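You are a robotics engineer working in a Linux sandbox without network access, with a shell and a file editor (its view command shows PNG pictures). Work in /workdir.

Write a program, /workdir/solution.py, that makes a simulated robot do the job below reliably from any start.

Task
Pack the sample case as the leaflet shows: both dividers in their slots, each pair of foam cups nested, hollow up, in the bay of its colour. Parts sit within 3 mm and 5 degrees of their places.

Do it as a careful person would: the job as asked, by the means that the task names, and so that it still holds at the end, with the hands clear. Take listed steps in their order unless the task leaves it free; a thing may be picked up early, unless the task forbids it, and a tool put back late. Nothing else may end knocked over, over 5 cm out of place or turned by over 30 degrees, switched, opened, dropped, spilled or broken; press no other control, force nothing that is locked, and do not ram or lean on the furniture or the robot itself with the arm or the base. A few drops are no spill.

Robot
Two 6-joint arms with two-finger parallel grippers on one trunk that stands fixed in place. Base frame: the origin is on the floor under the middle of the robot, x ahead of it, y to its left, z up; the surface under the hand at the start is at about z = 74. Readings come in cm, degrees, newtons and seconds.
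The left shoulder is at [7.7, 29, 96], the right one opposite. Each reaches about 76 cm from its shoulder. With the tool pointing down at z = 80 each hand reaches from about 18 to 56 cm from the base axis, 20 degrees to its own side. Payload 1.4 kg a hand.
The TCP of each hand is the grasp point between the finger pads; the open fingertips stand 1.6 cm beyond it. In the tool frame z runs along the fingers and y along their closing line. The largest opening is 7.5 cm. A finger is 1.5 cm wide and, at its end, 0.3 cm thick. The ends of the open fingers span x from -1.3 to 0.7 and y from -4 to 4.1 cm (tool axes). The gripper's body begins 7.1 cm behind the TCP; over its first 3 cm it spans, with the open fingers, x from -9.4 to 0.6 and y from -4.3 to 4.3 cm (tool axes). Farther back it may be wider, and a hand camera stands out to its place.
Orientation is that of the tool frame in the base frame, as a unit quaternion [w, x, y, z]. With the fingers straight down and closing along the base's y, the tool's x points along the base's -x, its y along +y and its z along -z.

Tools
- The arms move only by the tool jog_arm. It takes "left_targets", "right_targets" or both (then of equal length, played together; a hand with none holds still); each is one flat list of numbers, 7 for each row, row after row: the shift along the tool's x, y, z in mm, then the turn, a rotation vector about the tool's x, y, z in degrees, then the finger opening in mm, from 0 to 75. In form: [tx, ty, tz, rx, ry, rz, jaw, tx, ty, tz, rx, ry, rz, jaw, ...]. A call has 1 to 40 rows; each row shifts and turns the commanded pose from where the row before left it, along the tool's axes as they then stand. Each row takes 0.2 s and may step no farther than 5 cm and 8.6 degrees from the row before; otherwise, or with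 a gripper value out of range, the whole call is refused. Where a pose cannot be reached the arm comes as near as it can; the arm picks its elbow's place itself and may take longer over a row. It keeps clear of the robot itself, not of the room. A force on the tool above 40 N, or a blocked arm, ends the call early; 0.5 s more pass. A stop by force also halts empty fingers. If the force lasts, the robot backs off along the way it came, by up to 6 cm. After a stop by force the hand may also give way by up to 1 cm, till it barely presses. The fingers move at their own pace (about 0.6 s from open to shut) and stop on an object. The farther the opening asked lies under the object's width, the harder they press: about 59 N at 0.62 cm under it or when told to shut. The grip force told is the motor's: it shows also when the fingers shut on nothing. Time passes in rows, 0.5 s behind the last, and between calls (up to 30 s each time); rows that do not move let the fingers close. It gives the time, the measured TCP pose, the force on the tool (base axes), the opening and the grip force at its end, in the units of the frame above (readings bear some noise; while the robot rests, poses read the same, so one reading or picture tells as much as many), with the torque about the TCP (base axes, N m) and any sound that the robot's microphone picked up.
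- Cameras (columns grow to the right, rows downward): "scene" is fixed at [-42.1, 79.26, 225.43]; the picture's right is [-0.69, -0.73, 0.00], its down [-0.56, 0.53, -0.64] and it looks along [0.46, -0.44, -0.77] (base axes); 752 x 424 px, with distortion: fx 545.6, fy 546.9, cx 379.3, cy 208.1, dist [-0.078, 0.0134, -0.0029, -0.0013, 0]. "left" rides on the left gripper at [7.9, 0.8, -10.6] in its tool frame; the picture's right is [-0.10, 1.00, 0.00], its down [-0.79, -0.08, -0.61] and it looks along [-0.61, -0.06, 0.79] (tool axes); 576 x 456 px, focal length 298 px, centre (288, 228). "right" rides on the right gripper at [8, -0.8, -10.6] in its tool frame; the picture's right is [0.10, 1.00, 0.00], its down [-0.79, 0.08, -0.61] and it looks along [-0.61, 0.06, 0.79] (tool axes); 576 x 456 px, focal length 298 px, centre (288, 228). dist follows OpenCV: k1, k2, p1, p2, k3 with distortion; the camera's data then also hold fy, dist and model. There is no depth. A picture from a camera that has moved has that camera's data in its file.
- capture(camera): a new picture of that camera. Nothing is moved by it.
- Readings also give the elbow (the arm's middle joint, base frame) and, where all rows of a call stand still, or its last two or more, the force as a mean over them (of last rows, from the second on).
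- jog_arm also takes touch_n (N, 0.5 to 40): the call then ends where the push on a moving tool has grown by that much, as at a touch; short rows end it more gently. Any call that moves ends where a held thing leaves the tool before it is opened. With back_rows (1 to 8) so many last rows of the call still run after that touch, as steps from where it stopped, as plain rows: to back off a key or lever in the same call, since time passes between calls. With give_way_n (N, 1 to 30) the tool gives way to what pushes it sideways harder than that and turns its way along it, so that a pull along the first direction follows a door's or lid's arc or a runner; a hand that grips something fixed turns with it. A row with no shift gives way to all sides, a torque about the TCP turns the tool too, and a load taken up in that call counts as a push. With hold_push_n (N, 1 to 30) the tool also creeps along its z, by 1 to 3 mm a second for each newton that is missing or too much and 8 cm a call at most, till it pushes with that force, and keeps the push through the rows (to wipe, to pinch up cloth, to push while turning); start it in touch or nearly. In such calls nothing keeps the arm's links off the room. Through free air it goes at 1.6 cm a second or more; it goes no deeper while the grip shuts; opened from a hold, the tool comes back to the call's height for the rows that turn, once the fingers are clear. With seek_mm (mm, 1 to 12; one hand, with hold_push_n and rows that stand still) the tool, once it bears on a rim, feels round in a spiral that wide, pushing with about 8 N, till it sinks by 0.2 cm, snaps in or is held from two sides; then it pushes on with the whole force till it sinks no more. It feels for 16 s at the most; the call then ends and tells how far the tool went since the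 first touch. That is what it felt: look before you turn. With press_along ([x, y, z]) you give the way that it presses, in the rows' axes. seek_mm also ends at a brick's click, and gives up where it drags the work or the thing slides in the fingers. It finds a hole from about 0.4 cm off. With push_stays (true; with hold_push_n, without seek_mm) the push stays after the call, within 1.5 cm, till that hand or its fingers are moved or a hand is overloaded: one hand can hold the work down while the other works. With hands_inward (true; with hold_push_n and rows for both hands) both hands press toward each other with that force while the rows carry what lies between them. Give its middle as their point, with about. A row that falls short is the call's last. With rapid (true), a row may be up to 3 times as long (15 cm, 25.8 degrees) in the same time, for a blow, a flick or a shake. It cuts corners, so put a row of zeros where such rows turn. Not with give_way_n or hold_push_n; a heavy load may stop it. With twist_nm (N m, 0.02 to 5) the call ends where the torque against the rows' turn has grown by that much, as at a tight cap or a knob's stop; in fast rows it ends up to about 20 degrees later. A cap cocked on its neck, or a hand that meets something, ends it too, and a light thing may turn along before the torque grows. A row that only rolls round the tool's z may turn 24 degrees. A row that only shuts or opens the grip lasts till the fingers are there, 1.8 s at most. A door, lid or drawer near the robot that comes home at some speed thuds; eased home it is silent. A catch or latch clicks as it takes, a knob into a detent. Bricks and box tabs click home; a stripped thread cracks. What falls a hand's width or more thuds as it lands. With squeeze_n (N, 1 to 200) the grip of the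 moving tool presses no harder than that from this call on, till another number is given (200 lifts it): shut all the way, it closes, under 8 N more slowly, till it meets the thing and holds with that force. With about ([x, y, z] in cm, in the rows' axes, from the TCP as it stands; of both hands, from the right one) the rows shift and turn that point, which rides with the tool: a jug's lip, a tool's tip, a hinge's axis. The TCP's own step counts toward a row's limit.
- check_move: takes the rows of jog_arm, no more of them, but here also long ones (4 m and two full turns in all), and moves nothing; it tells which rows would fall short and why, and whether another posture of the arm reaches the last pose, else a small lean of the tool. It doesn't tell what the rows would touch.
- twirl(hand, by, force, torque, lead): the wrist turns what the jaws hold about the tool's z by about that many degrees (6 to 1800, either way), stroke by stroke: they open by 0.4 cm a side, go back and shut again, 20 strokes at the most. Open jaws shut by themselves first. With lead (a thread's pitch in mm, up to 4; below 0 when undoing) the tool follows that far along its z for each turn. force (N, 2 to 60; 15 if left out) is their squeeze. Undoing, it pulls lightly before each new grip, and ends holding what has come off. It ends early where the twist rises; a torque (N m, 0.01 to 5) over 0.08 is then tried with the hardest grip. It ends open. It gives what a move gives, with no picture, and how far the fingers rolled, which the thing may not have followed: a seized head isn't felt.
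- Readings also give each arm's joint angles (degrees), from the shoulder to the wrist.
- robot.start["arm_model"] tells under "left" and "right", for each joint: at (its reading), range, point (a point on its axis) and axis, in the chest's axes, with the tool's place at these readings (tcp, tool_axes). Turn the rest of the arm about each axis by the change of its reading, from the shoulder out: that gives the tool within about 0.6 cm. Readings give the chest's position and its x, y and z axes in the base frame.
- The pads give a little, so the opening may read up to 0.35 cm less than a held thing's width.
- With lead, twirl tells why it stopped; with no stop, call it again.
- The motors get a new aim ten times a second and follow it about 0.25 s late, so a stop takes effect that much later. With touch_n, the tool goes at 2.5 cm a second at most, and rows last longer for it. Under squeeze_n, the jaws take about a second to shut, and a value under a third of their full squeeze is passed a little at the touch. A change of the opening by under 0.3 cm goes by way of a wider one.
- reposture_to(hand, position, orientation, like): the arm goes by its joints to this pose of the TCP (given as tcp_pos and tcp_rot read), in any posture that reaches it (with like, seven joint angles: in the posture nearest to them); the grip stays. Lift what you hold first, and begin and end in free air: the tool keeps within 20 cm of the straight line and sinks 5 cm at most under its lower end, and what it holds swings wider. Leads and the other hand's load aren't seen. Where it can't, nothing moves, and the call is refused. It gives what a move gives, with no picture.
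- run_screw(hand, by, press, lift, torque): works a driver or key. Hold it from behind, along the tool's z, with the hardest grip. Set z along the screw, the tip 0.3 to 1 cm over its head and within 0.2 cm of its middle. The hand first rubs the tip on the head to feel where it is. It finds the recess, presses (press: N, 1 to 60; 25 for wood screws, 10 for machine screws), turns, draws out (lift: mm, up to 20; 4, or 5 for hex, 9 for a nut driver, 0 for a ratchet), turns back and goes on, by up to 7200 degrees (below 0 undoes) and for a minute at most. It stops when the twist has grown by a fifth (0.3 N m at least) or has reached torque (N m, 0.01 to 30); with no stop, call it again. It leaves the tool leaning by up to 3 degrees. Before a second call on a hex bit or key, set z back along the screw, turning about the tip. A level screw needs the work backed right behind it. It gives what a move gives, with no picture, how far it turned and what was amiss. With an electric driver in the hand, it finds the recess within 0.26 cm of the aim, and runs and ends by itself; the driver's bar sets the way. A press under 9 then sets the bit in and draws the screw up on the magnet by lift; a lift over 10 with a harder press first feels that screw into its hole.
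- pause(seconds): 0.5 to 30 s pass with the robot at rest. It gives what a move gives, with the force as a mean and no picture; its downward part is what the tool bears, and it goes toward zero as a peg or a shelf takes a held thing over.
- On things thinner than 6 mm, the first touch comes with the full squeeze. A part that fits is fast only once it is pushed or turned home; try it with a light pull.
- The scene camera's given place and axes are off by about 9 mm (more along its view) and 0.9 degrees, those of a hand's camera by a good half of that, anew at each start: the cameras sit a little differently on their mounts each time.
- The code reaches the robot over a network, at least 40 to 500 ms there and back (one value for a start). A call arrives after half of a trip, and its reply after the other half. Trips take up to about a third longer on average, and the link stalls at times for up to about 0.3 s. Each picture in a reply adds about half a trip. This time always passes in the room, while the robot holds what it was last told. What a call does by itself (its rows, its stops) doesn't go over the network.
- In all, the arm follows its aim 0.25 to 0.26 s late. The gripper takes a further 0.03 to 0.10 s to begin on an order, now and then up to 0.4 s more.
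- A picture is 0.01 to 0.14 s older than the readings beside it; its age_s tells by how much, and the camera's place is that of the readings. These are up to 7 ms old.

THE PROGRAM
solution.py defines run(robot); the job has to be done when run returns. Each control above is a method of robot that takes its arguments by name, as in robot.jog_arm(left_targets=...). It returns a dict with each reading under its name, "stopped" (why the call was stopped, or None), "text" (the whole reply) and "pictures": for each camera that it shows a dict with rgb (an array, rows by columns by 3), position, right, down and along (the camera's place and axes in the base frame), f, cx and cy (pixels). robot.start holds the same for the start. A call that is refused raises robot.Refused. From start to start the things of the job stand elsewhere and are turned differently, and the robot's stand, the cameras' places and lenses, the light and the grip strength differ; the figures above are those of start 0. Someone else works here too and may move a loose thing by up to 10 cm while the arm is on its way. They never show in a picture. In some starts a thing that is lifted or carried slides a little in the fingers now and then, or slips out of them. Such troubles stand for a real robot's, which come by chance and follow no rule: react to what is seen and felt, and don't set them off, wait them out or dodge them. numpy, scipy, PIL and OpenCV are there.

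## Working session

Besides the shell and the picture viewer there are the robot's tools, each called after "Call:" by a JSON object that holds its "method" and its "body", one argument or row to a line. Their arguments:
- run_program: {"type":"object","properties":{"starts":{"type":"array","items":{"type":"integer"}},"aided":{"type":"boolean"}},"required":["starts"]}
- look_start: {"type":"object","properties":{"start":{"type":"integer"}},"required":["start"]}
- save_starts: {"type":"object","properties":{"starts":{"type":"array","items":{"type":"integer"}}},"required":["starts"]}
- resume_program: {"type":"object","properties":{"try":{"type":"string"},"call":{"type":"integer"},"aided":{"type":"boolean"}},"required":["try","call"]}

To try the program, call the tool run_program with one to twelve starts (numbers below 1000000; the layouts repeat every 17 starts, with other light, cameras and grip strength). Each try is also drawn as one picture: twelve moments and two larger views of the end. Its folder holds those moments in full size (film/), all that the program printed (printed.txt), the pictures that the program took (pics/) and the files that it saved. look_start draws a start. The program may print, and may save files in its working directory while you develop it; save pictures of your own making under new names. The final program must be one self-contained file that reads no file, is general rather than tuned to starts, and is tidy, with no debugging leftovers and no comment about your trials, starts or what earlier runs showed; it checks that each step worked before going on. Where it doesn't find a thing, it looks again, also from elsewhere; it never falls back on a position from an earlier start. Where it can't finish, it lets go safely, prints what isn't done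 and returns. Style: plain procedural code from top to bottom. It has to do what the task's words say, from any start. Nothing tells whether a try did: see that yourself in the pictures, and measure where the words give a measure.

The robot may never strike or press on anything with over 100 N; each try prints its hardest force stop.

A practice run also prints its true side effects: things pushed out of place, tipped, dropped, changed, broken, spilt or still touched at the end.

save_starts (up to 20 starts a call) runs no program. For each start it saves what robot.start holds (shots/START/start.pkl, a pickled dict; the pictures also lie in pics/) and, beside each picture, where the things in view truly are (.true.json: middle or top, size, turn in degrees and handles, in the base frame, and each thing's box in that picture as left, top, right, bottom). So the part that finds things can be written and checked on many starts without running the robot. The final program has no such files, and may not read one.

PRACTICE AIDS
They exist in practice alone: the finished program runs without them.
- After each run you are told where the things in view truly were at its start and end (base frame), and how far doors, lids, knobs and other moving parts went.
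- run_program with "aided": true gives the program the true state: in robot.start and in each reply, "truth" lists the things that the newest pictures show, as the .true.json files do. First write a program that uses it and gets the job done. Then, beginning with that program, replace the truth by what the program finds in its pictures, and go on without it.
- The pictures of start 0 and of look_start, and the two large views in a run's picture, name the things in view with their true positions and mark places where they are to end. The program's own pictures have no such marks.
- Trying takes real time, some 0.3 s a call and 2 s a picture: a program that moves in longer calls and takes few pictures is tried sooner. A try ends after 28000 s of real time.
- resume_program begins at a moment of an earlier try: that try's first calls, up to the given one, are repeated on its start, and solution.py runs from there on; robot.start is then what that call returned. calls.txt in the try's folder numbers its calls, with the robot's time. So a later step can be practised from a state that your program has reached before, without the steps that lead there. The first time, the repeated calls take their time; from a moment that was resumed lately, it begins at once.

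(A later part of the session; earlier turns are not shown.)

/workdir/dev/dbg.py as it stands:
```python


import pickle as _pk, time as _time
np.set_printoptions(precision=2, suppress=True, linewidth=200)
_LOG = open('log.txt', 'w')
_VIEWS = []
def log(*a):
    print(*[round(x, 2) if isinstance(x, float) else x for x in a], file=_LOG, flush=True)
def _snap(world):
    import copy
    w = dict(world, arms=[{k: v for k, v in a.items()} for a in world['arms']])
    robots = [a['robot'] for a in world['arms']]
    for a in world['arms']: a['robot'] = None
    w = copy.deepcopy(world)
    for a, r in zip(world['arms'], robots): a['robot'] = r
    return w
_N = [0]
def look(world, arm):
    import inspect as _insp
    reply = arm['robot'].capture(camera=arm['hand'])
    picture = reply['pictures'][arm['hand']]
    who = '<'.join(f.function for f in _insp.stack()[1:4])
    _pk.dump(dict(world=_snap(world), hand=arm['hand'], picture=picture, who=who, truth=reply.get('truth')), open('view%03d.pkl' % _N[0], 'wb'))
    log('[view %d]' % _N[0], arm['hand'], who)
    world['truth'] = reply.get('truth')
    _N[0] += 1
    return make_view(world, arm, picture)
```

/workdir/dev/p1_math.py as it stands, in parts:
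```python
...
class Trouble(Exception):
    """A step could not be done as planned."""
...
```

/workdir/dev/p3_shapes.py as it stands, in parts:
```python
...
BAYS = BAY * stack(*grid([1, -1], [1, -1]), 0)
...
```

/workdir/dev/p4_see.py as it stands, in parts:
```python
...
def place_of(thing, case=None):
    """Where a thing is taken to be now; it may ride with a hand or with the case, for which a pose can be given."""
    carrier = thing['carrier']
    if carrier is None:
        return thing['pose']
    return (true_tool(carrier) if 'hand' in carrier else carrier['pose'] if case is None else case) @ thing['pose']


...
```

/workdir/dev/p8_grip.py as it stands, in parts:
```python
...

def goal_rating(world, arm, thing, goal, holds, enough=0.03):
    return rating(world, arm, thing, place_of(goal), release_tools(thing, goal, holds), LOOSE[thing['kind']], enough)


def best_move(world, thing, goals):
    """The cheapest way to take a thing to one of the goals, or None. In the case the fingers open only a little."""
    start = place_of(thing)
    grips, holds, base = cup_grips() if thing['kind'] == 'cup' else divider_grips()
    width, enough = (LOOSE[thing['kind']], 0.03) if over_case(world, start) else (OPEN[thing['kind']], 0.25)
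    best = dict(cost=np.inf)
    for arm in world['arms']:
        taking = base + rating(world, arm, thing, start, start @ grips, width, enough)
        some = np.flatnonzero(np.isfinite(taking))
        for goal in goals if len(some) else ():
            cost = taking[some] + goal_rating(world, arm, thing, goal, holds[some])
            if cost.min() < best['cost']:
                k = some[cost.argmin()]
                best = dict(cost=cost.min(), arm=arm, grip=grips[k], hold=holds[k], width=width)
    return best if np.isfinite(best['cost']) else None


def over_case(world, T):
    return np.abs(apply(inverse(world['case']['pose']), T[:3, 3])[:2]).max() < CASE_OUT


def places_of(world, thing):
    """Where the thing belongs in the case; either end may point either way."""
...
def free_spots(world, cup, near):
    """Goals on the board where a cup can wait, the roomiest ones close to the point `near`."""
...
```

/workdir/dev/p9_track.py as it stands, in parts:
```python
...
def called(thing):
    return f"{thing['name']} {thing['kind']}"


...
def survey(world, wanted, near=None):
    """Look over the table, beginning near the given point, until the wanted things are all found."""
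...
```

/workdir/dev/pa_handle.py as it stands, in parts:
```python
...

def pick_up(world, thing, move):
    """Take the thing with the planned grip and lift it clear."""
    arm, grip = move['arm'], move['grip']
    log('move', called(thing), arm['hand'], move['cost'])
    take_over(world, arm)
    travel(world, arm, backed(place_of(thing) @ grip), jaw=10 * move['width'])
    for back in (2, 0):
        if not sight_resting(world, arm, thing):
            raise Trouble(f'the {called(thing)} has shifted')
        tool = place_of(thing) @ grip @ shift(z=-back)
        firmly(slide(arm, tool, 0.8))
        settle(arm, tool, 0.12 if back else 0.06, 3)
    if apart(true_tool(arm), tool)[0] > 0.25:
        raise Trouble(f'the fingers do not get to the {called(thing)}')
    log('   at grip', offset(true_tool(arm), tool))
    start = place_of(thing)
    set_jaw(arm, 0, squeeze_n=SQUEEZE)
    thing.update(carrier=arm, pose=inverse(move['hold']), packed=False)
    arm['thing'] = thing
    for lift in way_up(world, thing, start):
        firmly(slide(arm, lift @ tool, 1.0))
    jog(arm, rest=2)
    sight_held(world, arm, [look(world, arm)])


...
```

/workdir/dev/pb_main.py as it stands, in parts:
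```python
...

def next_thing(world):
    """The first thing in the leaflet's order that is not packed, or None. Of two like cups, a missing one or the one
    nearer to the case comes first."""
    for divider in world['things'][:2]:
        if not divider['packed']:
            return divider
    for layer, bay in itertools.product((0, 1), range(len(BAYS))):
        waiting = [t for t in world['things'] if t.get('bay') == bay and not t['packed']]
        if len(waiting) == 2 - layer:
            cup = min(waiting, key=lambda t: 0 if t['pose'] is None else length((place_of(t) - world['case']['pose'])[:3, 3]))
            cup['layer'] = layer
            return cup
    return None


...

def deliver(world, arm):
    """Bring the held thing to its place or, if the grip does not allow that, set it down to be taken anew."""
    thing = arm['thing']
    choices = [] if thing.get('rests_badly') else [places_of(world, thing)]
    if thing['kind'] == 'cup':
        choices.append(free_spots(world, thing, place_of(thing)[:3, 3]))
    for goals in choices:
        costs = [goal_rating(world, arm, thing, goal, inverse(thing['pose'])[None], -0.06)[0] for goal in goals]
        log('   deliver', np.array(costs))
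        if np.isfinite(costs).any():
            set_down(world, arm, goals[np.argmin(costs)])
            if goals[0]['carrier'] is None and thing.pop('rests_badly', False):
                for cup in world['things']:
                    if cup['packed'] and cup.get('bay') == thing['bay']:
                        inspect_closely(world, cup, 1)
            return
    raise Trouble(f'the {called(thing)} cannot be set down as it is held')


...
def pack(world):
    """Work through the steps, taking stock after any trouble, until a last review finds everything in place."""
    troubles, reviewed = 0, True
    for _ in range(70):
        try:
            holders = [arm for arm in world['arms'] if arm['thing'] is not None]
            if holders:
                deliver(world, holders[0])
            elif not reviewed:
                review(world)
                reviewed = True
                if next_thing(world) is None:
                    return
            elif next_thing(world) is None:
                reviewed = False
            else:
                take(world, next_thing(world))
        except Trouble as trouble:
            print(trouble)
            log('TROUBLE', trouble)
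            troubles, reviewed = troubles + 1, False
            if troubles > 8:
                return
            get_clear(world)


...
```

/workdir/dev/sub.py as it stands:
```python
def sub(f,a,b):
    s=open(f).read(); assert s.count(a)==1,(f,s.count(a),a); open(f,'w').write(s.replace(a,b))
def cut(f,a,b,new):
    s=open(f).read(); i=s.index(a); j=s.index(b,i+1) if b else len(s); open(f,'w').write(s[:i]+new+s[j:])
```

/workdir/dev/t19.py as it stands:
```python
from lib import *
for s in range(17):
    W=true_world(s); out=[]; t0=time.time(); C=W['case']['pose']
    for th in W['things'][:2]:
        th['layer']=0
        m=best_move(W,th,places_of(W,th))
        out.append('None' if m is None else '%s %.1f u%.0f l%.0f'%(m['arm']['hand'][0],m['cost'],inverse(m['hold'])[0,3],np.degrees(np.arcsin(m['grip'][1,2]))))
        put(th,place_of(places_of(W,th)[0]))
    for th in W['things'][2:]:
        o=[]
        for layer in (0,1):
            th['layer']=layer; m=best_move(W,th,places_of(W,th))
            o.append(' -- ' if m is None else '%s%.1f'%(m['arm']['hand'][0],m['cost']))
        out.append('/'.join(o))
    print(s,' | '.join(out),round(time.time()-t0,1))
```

```bash
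cd /workdir/dev; python3 - <<'E'
from sub import *
cut('pb_main.py','def next_thing(world):','def deliver(', '''def due(world):
    """The things that can serve for the first step of the leaflet that is not done. A cup that lies in the case
    without being packed has to be taken before its twin."""
    for divider in world['things'][:2]:
        if not divider['packed']:
            return [divider]
    for layer, bay in itertools.product((0, 1), range(len(BAYS))):
        waiting = [t for t in world['things'] if t.get('bay') == bay and not t['packed']]
        if len(waiting) == 2 - layer:
            for cup in waiting:
                cup['layer'] = layer
            inside = [t for t in waiting if t['pose'] is not None and over_case(world, place_of(t))]
            return sorted(inside, key=lambda t: -place_of(t)[2, 3])[:1] or waiting
    return []


def take(world, things):
    """Pick up one of the things with a grip for its place or, failing that, for a spot where it can be taken anew."""
    missing = [thing for thing in things if thing['pose'] is None]
    if missing:
        survey(world, missing, missing[0]['last'])
        if any(thing['pose'] is None for thing in missing):
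            raise Trouble(f'a {called(things[0])} is not to be seen')
        return
    moves = [best_move(world, thing, places_of(world, thing)) for thing in things if not thing.get('rests_badly')]
    if not any(moves) and things[0]['kind'] == 'cup':
        moves = [best_move(world, cup, free_spots(world, cup, place_of(cup)[:3, 3])) for cup in things]
    if not any(moves):
        raise Trouble(f'there is no grip for a {called(things[0])}')
    pick_up(world, min(filter(None, moves), key=lambda move: move['cost']))


''')
sub('pb_main.py',"if next_thing(world) is None:\n                    return","if not due(world):\n                    return")
sub('pb_main.py',"elif next_thing(world) is None:","elif not due(world):")
sub('pb_main.py',"take(world, next_thing(world))","take(world, due(world))")
sub('pa_handle.py',"def pick_up(world, thing, move):","def pick_up(world, move):")
sub('pa_handle.py',"arm, grip = move['arm'], move['grip']","arm, thing, grip = move['arm'], move['thing'], move['grip']")
sub('p8_grip.py',"best = dict(cost=cost.min(), arm=arm, grip","best = dict(cost=cost.min(), arm=arm, thing=thing, grip")
sub('p8_grip.py',"def goal_rating(world, arm, thing, goal, holds, enough=0.03):","def goal_rating(world, arm, thing, goal, holds, enough=0.0):")
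E
./build.sh dbg.py; python3 t19.py
```

```text
0 r 0.2 u-3 l0 | r 0.2 u-3 l0 | r2.0/r0.0 | l3.8/r0.5 |  -- /r1.7 | l2.0/l0.3 | r2.0/r0.2 | r2.0/r0.2 | l2.0/l0.2 | r2.6/r0.5 19.0
1 r 0.2 u-3 l0 | r 0.2 u-3 l0 | l2.2/l0.2 | r2.8/r0.5 | r2.2/r0.2 | r2.7/l0.0 | r2.0/r0.0 | l2.0/l0.2 | l2.1/l0.2 | r2.7/r0.6 21.7
2 l 0.2 u-3 l0 | l 0.2 u-3 l0 | l2.2/l0.2 | r2.0/r0.0 | r2.0/r0.2 | l2.2/l0.2 | l2.0/l0.2 | l2.0/l0.2 | l2.0/l0.0 | r2.0/r0.3 18.6
3 l 0.4 u-5 l0 | l 0.3 u-5 l0 | l2.2/l0.2 | r2.0/r0.0 | r2.2/r0.2 | l3.0/l0.7 | l2.2/l0.2 | l2.0/l0.2 | l2.0/l0.2 | r2.6/r0.2 19.0
4 l 0.2 u-3 l0 | l 0.2 u-3 l0 | l2.2/l0.2 | l2.0/l0.0 | r2.1/r0.2 | l2.5/l0.3 | r2.1/l0.2 | l2.4/l0.5 | l2.0/l0.2 | l2.7/r0.2 21.2
5 l 3.5 u-3 l10 | l 10.0 u-3 l26 | l2.2/l0.2 | r2.0/r0.0 | r2.7/l0.7 | l3.2/l0.9 | l2.8/l0.5 | l2.0/l0.2 |  -- /l0.2 | r2.7/r0.6 17.5
6 l 0.2 u-3 l0 | l 0.2 u-3 l0 | l2.0/l0.0 | r2.0/r0.0 | r2.0/r0.0 | l2.3/l0.5 | r2.0/r0.1 | l2.0/l0.2 | l2.4/l0.4 | r2.3/r0.5 16.6
7 l 0.2 u-3 l0 | l 0.2 u-3 l0 | l2.0/l0.2 | r2.0/r0.0 | r2.0/r0.2 | l4.2/l2.2 | r2.0/l0.2 | l2.1/l0.3 | l2.0/l0.0 | l2.0/r0.2 19.0
8 r 0.2 u-3 l0 | r 0.2 u-3 l0 | l2.2/l0.2 | r2.1/r0.3 | r2.1/r0.2 | r2.2/r0.2 | r2.0/r0.2 | l2.1/r0.3 | l2.1/l0.2 | r2.0/r0.2 20.4
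9 l 0.4 u-6 l0 | l 0.4 u-6 l0 | l2.2/l0.2 | l2.0/r0.0 | r4.3/r0.9 | l2.3/l0.5 | r2.1/l0.2 | l2.1/l0.2 | l2.0/l0.2 | r3.4/r0.6 20.3
10 r 0.2 u-3 l0 | r 0.2 u-3 l0 | l2.2/l0.2 | l2.6/r0.2 | r2.1/r0.3 | r3.7/r1.0 | r2.0/r0.0 | r2.5/r0.5 | l2.8/l0.4 | r2.0/r0.2 22.1
11 r 0.4 u-5 l0 | r 0.4 u-5 l0 | l2.2/l0.2 | r2.2/r0.5 | r2.0/r0.0 | l2.0/l0.0 | r2.1/r0.5 | r2.7/l0.2 | l2.2/l0.2 | r2.0/r0.2 18.4
12 l 0.4 u-6 l0 | l 0.4 u-6 l0 | l2.2/l0.2 | l2.0/r0.0 | r4.3/r0.9 | l2.9/l1.1 | r2.1/l0.2 | l2.1/l0.2 | l2.0/l0.2 | r2.0/r0.2 19.0
13 l 0.2 u-3 l0 | l 0.2 u-3 l0 | l2.2/l0.2 | l2.0/l0.0 | r2.1/r0.2 | l2.7/l0.5 | r2.1/l0.2 | l2.1/l0.2 | l2.0/l0.2 | l2.0/l0.2 19.5
14 l 3.5 u-3 l10 | l 10.0 u-3 l26 |  -- /l1.2 | r2.0/r0.0 | r2.0/r0.1 | l2.2/l0.2 |  -- /r1.0 | l2.0/l0.2 | l2.0/l0.2 | r2.6/r0.6 15.9
15 l 0.2 u-3 l0 | l 0.2 u-3 l0 | l2.0/l0.0 | r2.0/r0.0 | r2.0/r0.2 | l3.0/l0.9 | r2.0/l0.2 | l2.0/l0.2 | l2.0/l0.2 |  -- /r0.3 17.1
16 l 0.4 u-6 l0 | l 0.4 u-6 l0 | l2.4/l0.5 | l2.0/r0.0 | r2.3/r0.2 | l2.0/l0.1 | r2.0/r0.2 | l2.1/l0.2 | l2.1/l0.2 | r2.7/r0.6 19.6
```

Call:
{"method": "run_program", "body": {
  "starts": [0,5,2],
  "aided": true
}}

```text
start 0: the program ran to its end; ended at 195 s after 78 calls; force stops 0; side effects: none; picture: runs/015_start0/film.png
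truly, at the start (base frame, cm): slotted divider middle [31.2, -4.5, 77.0], turned -90.0 degrees; slotted divider middle [27.7, -4.5, 77.0], turned -90.0 degrees; foam cup middle [49.1, 20.0, 76.6], turned 113.0 degrees; foam cup middle [33.1, -23.6, 76.6], turned 96.0 degrees; foam cup middle [52.4, -46.6, 76.6], turned -177.0 degrees; foam cup middle [34.4, 39.7, 76.3], turned 89.0 degrees; foam cup middle [49.0, -24.5, 76.6], turned 4.0 degrees; foam cup middle [28.3, 22.9, 76.6], turned -103.0 degrees; foam cup middle [52.3, 36.9, 76.6], turned -85.0 degrees; foam cup middle [32.1, -38.7, 76.6], turned -110.0 degrees; sample case board middle [42.0, -4.5, 75.1], turned -90.0 degrees; sample case middle [46.0, -4.5, 77.3], turned -90.0 degrees
truly, at the end (base frame, cm): slotted divider middle [32.6, -4.5, 77.7], turned -90.0 degrees; slotted divider middle [27.7, -4.5, 77.0], turned -90.0 degrees; foam cup middle [49.1, 20.0, 76.6], turned 113.0 degrees; foam cup middle [33.1, -23.6, 76.6], turned 96.0 degrees; foam cup middle [52.4, -46.6, 76.6], turned -177.0 degrees; foam cup middle [34.4, 39.7, 76.3], turned 89.0 degrees; foam cup middle [49.0, -24.5, 76.6], turned 4.0 degrees; foam cup middle [28.3, 22.9, 76.6], turned -103.0 degrees; foam cup middle [52.3, 36.9, 76.6], turned -85.0 degrees; foam cup middle [32.1, -38.7, 76.6], turned -110.0 degrees; sample case middle [46.0, -4.5, 77.3], turned -90.0 degrees; sample case board middle [42.0, -4.5, 75.1], turned -90.0 degrees; sample case leaflet middle [75.1, -13.5, 87.3], turned -87.0 degrees
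the blue divider is not in the fingers
there is no grip for a blue divider
there is no grip for a blue divider
there is no grip for a blue divider
there is no grip for a blue divider
there is no grip for a blue divider
there is no grip for a blue divider
there is no grip for a blue divider
there is no grip for a blue divider
Not packed: ['blue divider', 'yellow divider', 'black cup', 'black cup', 'pink cup', 'pink cup', 'beige cup', 'beige cup', 'white cup', 'white cup']

start 5: the program ran to its end; ended at 1243 s after 374 calls; force stops 0; side effects: samples lower is still touched; picture: runs/015_start5/film.png
truly, at the start (base frame, cm): slotted divider middle [21.2, 5.5, 77.0], turned -90.0 degrees; slotted divider middle [17.7, 5.5, 77.0], turned -90.0 degrees; foam cup middle [39.0, 25.5, 76.6], turned -90.0 degrees; foam cup middle [25.0, -14.5, 76.6], turned -10.0 degrees; foam cup middle [42.1, -30.1, 76.6], turned 178.0 degrees; foam cup middle [22.8, 41.8, 76.6], turned -14.0 degrees; foam cup middle [39.7, -17.6, 76.6], turned 103.0 degrees; foam cup middle [25.0, 25.5, 76.6], turned 84.0 degrees; foam cup middle [46.4, 38.9, 76.6], turned 113.0 degrees; foam cup middle [20.3, -34.2, 76.6], turned -37.0 degrees; sample case middle [36.0, 5.5, 77.3], turned -90.0 degrees; sample case board middle [32.0, 5.5, 75.1], turned -90.0 degrees; sample case leaflet middle [61.7, -4.0, 87.3], turned -95.0 degrees
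truly, at the end (base frame, cm): slotted divider middle [37.0, 8.5, 95.6], turned 33.0 degrees; slotted divider middle [17.7, 5.5, 77.0], turned -90.0 degrees; foam cup middle [39.0, 25.5, 76.6], turned -90.0 degrees; foam cup middle [25.0, -14.5, 76.6], turned -10.0 degrees; foam cup middle [42.1, -30.1, 76.6], turned 178.0 degrees; foam cup middle [22.8, 41.8, 76.6], turned -14.0 degrees; foam cup middle [39.7, -17.6, 76.6], turned 103.0 degrees; foam cup middle [25.0, 25.5, 76.6], turned 84.0 degrees; foam cup middle [46.4, 38.9, 76.6], turned 113.0 degrees; foam cup middle [20.3, -34.2, 76.6], turned -37.0 degrees; sample case middle [36.0, 5.5, 77.3], turned -90.0 degrees; sample case board middle [32.0, 5.5, 75.1], turned -90.0 degrees; sample case leaflet middle [61.7, -4.0, 87.3], turned -95.0 degrees
the blue divider is not in the fingers
the left arm did not get where it was sent (it fell short)
the left arm did not get where it was sent (it fell short)
the left arm did not get where it was sent (it fell short)
the left arm did not get where it was sent (it fell short)
the left arm did not get where it was sent (it fell short)
the left arm did not get where it was sent (it fell short)
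the left arm did not get where it was sent (it fell short)
the left arm did not get where it was sent (it fell short)
Not packed: ['blue divider', 'yellow divider', 'black cup', 'black cup', 'pink cup', 'pink cup', 'beige cup', 'beige cup', 'white cup', 'white cup']

start 2: the program ran to its end; ended at 1411 s after 972 calls; force stops 0; side effects: samples pink1 is still touched; picture: runs/015_start2/film.png
truly, at the start (base frame, cm): slotted divider middle [26.2, 10.5, 77.0], turned -90.0 degrees; slotted divider middle [22.7, 10.5, 77.0], turned -90.0 degrees; foam cup middle [44.0, 30.5, 76.6], turned -90.0 degrees; foam cup middle [30.0, -9.5, 76.6], turned -10.0 degrees; foam cup middle [48.8, -28.0, 76.6], turned 171.0 degrees; foam cup middle [26.3, 47.9, 76.6], turned 20.0 degrees; foam cup middle [50.1, -14.9, 76.6], turned -172.0 degrees; foam cup middle [28.3, 32.9, 76.6], turned 156.0 degrees; foam cup middle [47.4, 46.6, 76.6], turned -155.0 degrees; foam cup middle [28.7, -31.9, 76.6], turned -169.0 degrees; sample case middle [41.0, 10.5, 77.3], turned -90.0 degrees; sample case board middle [37.0, 10.5, 75.1], turned -90.0 degrees; sample case leaflet middle [70.1, 3.4, 87.3], turned -83.0 degrees
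truly, at the end (base frame, cm): slotted divider middle [41.1, 10.2, 77.4], turned -90.0 degrees; slotted divider middle [41.0, 10.2, 77.4], turned 0.0 degrees; foam cup middle [46.9, 16.1, 77.6], turned -89.0 degrees; foam cup middle [46.9, 16.2, 77.0], turned -89.0 degrees; foam cup middle [48.8, 3.3, 77.7], turned -82.0 degrees; foam cup middle [23.8, -49.1, 89.6], turned 116.0 degrees; foam cup middle [50.1, -14.9, 76.6], turned -172.0 degrees; foam cup middle [35.2, 15.9, 77.0], turned 89.0 degrees; foam cup middle [35.2, 4.3, 77.0], turned 90.0 degrees; foam cup middle [28.7, -31.9, 76.6], turned -169.0 degrees; sample case middle [41.1, 10.2, 77.3], turned -90.0 degrees; sample case board middle [37.0, 10.5, 75.1], turned -90.0 degrees; sample case leaflet middle [70.1, 3.4, 87.3], turned -83.0 degrees
the pink cup is not in the fingers
the right arm did not get where it was sent (it fell short)
the case is not where it was
the case is not where it was
the case is not where it was
the case is not where it was
the case is not where it was
the case is not where it was
the case is not where it was
Not packed: ['pink cup', 'pink cup', 'beige cup', 'beige cup', 'white cup', 'white cup']
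```

```bash
cd /workdir/runs; ls; for s in 0 5; do echo == $s; cut -c1-190 015_start$s/log.txt | head -120; done
```

```text
002_start1
003_start4
004_start16
004_start4
005_start4
006_start4
007_start0
007_start1
007_start11
007_start5
008_start1
008_start10
008_start11
008_start14
008_start3
008_start6
009_start4
010_start4
011_start4
012_start4
013_start4
014_start4
015_start0
015_start2
015_start5
== 0
[view 0] left first_sighting<learn_arms<run
calib left 1 0.04 [47.21 -3.92] 1.03
[view 1] left further_sighting<learn_arms<run
calib left 2 0.26 [46.53 -4.81] -1.24
[view 2] left further_sighting<learn_arms<run
calib left 3 0.8 [47.15 -5.05] -1.48
[view 3] left further_sighting<learn_arms<run
calib left 4 1.04 [47.08 -4.99] -0.75
[view 4] left further_sighting<learn_arms<run
calib left 5 1.86 [47.03 -4.98] -0.94
[view 5] left further_sighting<learn_arms<run
calib left 6 2.06 [47.07 -5.03] -0.88
[view 6] right first_sighting<learn_arms<run
calib right 7 2.05 [46.04 -5.32] -1.61
[view 7] right further_sighting<learn_arms<run
calib right 8 2.06 [46.3  -5.16] -0.94
[view 8] right further_sighting<learn_arms<run
calib right 9 2.06 [46.44 -5.08] -0.84
[view 9] right further_sighting<learn_arms<run
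calib right 10 2.06 [46.49 -5.05] -0.75
[view 10] right further_sighting<learn_arms<run
calib right 11 2.06 [46.49 -5.06] -0.74
[view 11] right further_sighting<learn_arms<run
calib right 12 2.06 [46.51 -5.04] -0.73
[view 12] right further_sighting<learn_arms<run
calib right 13 2.06 [46.5  -5.05] -0.75
[view 13] left further_sighting<learn_arms<run
calib left 14 1.98 [46.47 -5.04] -0.69
[view 14] right look_at<survey<run
   noticed black 5 [ 33.27 -23.8    0.05] 0.01
   noticed beige 5 [28.49 21.35 -0.26] 17.3
   noticed blue [31.53 -5.69  2.31] 89.56 0.01
   noticed yellow [28.05 -4.77  2.2 ] 89.56 0.0
[view 15] left look_at<survey<run
   noticed beige 1.44 [29.16 22.57  0.11] 0.01
   noticed black 0.19 [ 33.25 -23.99  -0.12] 0.0
   noticed pink 5 [35.5  38.61 -0.14] 23.4
[view 16] left look_at<survey<run
   noticed black 5 [49.8  19.77 -0.03] 0.0
   noticed pink 0.41 [35.31 38.89  0.09] 15.16
   noticed white 5 [53.16 36.59  0.13] 0.02
[view 17] left look_at<survey<run
   noticed beige 0.38 [29.14 22.95  0.04] 0.0
   noticed pink 0.34 [35.32 38.96 -0.24] 23.49
   noticed white 0.26 [53.27 36.69 -0.01] 0.01
[view 18] right look_at<survey<run
   noticed pink 5 [ 52.42 -47.01  -0.05] 0.0
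   noticed black 0.18 [ 33.33 -23.9   -0.02] 0.02
   noticed white 5 [ 32.22 -38.89   0.08] 0.01
   noticed beige 5 [ 49.16 -24.88   0.05] 0.01
move blue divider right 0.2
[view 19] right sight_resting<pick_up<take
   resting blue [-0.02  0.   -0.01  0.   -0.    0.08] 78 1.0 True
[view 20] right sight_resting<pick_up<take
   resting blue [ 0.02 -0.   -0.01  0.01 -0.   -0.07] 65 0.98 True
   at grip [ 0.02  0.05 -0.02  0.03 -0.11  0.21]
[view 21] right pick_up<take<pack
   held blue [-0.    0.1   0.    0.   -0.    0.12] 19 0.76 False 8 width 0.25
TROUBLE the blue divider is not in the fingers
[view 22] right look_at<find_case<review
   case [-0.01 -0.04 -0.04 -0.05 -0.02 -0.07] 524 0.92
[view 23] right look_at<survey<take
   noticed black 0.32 [ 33.04 -23.93   0.15] 0.02
   noticed white 0.46 [ 31.86 -39.16   0.05] 0.01
[view 24] right look_at<survey<take
   noticed black 0.12 [ 33.02 -23.78   0.12] 0.01
   noticed white 0.13 [ 31.91 -39.03   0.01] 0.01
   noticed blue [33.25 -5.92  0.07] 89.21 90.01
TROUBLE there is no grip for a blue divider
[view 25] right look_at<find_case<review
   case [-0.09  0.19  0.01 -0.02 -0.03  0.33] 531 0.92
TROUBLE there is no grip for a blue divider
[view 26] right look_at<find_case<review
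   case [-0.03  0.03  0.02  0.02 -0.01  0.03] 532 0.92
TROUBLE there is no grip for a blue divider
[view 27] right look_at<find_case<review
   case [ 0.09 -0.09  0.03  0.03  0.04 -0.2 ] 528 0.91
TROUBLE there is no grip for a blue divider
[view 28] right look_at<find_case<review
   case [-0.    0.02 -0.   -0.   -0.01  0.02] 529 0.91
TROUBLE there is no grip for a blue divider
[view 29] right look_at<find_case<review
   case [-0.04  0.04 -0.04 -0.02  0.02  0.07] 520 0.91
TROUBLE there is no grip for a blue divider
[view 30] right look_at<find_case<review
   case [ 0.01 -0.    0.01  0.   -0.03  0.01] 527 0.91
TROUBLE there is no grip for a blue divider
[view 31] right look_at<find_case<review
   case [ 0.05 -0.06 -0.    0.01 -0.   -0.14] 532 0.92
TROUBLE there is no grip for a blue divider
[view 32] right look_at<find_case<run
   case [-0.01  0.01  0.05  0.05 -0.    0.03] 531 0.91
== 5
[view 0] left first_sighting<learn_arms<run
calib left 1 0.05 [37.08  5.36] 1.94
[view 1] left further_sighting<learn_arms<run
calib left 2 0.5 [37.46  5.19] -0.67
[view 2] left further_sighting<learn_arms<run
calib left 3 0.75 [37.64  5.13] -0.82
[view 3] left further_sighting<learn_arms<run
calib left 4 0.77 [37.67  5.13] -0.68
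[view 4] left further_sighting<learn_arms<run
calib left 5 1.61 [37.72  5.06] -0.67
[view 5] left further_sighting<learn_arms<run
calib left 6 1.3 [37.64  5.15] -0.72
[view 6] right first_sighting<learn_arms<run
calib right 7 1.3 [37.22  5.  ] -0.8
[view 7] right further_sighting<learn_arms<run
calib right 8 1.3 [37.16  5.17] -0.62
[view 8] right further_sighting<learn_arms<run
calib right 9 1.3 [37.39  5.27] -0.33
[view 9] right further_sighting<learn_arms<run
calib right 10 1.44 [37.5  5.4] -0.28
[view 10] right further_sighting<learn_arms<run
calib right 11 1.56 [37.48  5.45] -0.29
[view 11] right further_sighting<learn_arms<run
calib right 12 1.52 [37.48  5.45] -0.3
[view 12] right further_sighting<learn_arms<run
calib right 13 1.51 [37.47  5.45] -0.31
[view 13] left further_sighting<learn_arms<run
calib left 14 1.51 [37.46  5.47] -0.29
[view 14] left look_at<survey<run
   noticed beige 5 [26.39 25.94 -0.14] 0.02
   noticed beige 5 [ 41.1  -17.5   -0.31] 0.01
   noticed black 5 [ 26.3  -14.28  -0.13] 0.03
   noticed blue [22.54  5.77  2.28] 89.91 0.0
   noticed yellow [19.04  5.78  2.3 ] 89.93 0.01
[view 15] left look_at<survey<run
   noticed beige 0.27 [26.41 25.74 -0.01] 0.02
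   noticed white 5 [47.89 39.12 -0.05] 0.02
   noticed black 5 [40.38 25.71 -0.1 ] 0.01
   noticed beige 0.11 [ 41.06 -17.63  -0.35] 0.01
[view 16] left look_at<survey<run
   noticed beige 0.2 [26.3  25.55 -0.04] 0.01
   noticed pink 5 [24.16 41.98  0.11] 0.0
[view 17] left look_at<survey<run
   noticed pink 0.3 [24.32 41.89 -0.04] 0.01
   noticed beige 0.26 [26.53 25.55  0.  ] 0.0
   noticed white 0.36 [48.01 38.94  0.14] 0.01
   noticed black 0.38 [40.56 25.57 -0.01] 0.01
[view 18] right look_at<survey<run
   noticed beige 0.41 [ 40.82 -17.78  -0.04] 0.01
   noticed white 5 [ 21.33 -34.13   0.21] 0.03
   noticed black 0.24 [ 26.19 -14.57  -0.1 ] 0.01
[view 19] right look_at<survey<run
   noticed black 0.11 [ 26.13 -14.38  -0.31] 0.01
   noticed beige 0.25 [ 41.04 -17.42  -0.56] 0.02
   noticed white 0.22 [ 21.29 -34.29   0.13] 0.01
[view 20] right look_at<survey<run
   noticed pink 5 [ 43.37 -30.14  -0.05] 0.0
   noticed white 0.48 [ 21.6  -34.15   0.02] 0.01
   noticed beige 0.31 [ 40.99 -17.59  -0.15] 0.01
move blue divider left 3.53
[view 21] left sight_resting<pick_up<take
   resting blue [ 0.08 -0.   -0.01 -0.01  0.05 -0.1 ] 54 0.92 True
[view 22] left sight_resting<pick_up<take
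   resting blue [ 0.02 -0.   -0.01  0.    0.04  0.09] 48 0.91 True
   at grip [-0.02  0.01 -0.05  0.    0.09  0.04]
[view 23] left pick_up<take<pack
   held blue [ 0.    0.06 -0.    0.    0.   -0.55] 24 1.0 False 8 width 0.24
TROUBLE the blue divider is not in the fingers
[view 24] left look_at<find_case<review
   case [ 0.03  0.13  0.04 -0.02  0.04  0.23] 489 0.91
[view 25] left look_at<survey<take
   noticed beige 0.3 [26.31 25.84 -0.13] 0.02
   noticed beige 0.25 [ 40.85 -17.68  -0.34] 0.01
   noticed black 0.2 [ 26.04 -14.34  -0.05] 0.03
[view 26] left look_at<survey<take
   noticed beige 0.24 [26.35 25.79 -0.07] 0.02
   noticed beige 0.14 [ 40.87 -17.7   -0.24] 0.01
   noticed black 0.15 [ 26.07 -14.39  -0.05] 0.03
[view 27] left look_at<survey<take
   noticed beige 0.53 [26.59 25.48 -0.21] 0.02
   noticed beige 0.38 [ 40.97 -17.85   0.12] 0.01
   noticed black 0.44 [ 26.29 -14.66  -0.05] 0.02
   noticed white 0.37 [ 21.39 -34.31   0.07] 0.01
[view 28] left look_at<survey<take
   noticed pink 0.17 [24.43 41.98  0.03] 0.02
   noticed beige 0.13 [26.58 25.66 -0.08] 0.0
   noticed black 0.69 [ 26.49 -14.21  -0.16] 0.01
   noticed black 0.17 [40.54 25.67  0.11] 0.02
[view 29] right look_at<survey<take
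   noticed beige 0.27 [ 40.78 -17.71  -0.03] 0.01
   noticed white 0.17 [ 21.32 -34.11   0.25] 0.03
   noticed black 0.64 [ 26.14 -14.54  -0.09] 0.01
[view 30] left look_at<survey<take
   noticed beige 0.16 [26.55 25.53 -0.13] 0.01
   noticed pink 0.16 [24.45 41.9  -0.11] 0.0
   noticed black 0.26 [40.62 25.42 -0.11] 0.01
[view 31] right look_at<survey<take
   noticed beige 0.24 [ 41.01 -17.64  -0.07] 0.01
   noticed white 0.39 [ 21.54 -34.1   -0.02] 0.01
   noticed pink 0.21 [ 43.36 -30.1    0.01] 0.02
   noticed black 0.23 [ 26.41 -14.48  -0.1 ] 0.01
   noticed black 1.78 [40.65 24.63  0.45] 0.01
[view 32] left look_at<survey<take
   noticed pink 0.25 [24.53 41.87  0.1 ] 0.01
   noticed beige 0.37 [26.75 25.64  0.29] 0.01
[view 33] right look_at<survey<take
   noticed black 0.33 [ 26.1  -14.33  -0.35] 0.01
   noticed beige 0.28 [ 41.02 -17.32  -0.65] 0.02
   noticed white 0.34 [ 21.31 -34.25   0.1 ] 0.01
[view 34] left look_at<survey<take
   noticed pink 0.07 [24.36 41.81 -0.04] 0.01
   noticed beige 0.39 [26.53 25.47  0.01] 0.01
   noticed white 0.35 [48.05 38.79  0.15] 0.0
   noticed black 0.82 [40.56 25.43 -0.  ] 0.0
[view 35] right look_at<survey<take
   noticed pink 0.07 [ 43.36 -30.16  -0.04] 0.01
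   noticed white 0.49 [ 21.61 -34.16   0.08] 0.01
[view 36] left look_at<survey<take
   noticed pink 0.39 [ 43.66 -30.31  -0.07] 0.01
   noticed beige 0.94 [ 41.64 -18.    -0.2 ] 0.01
```

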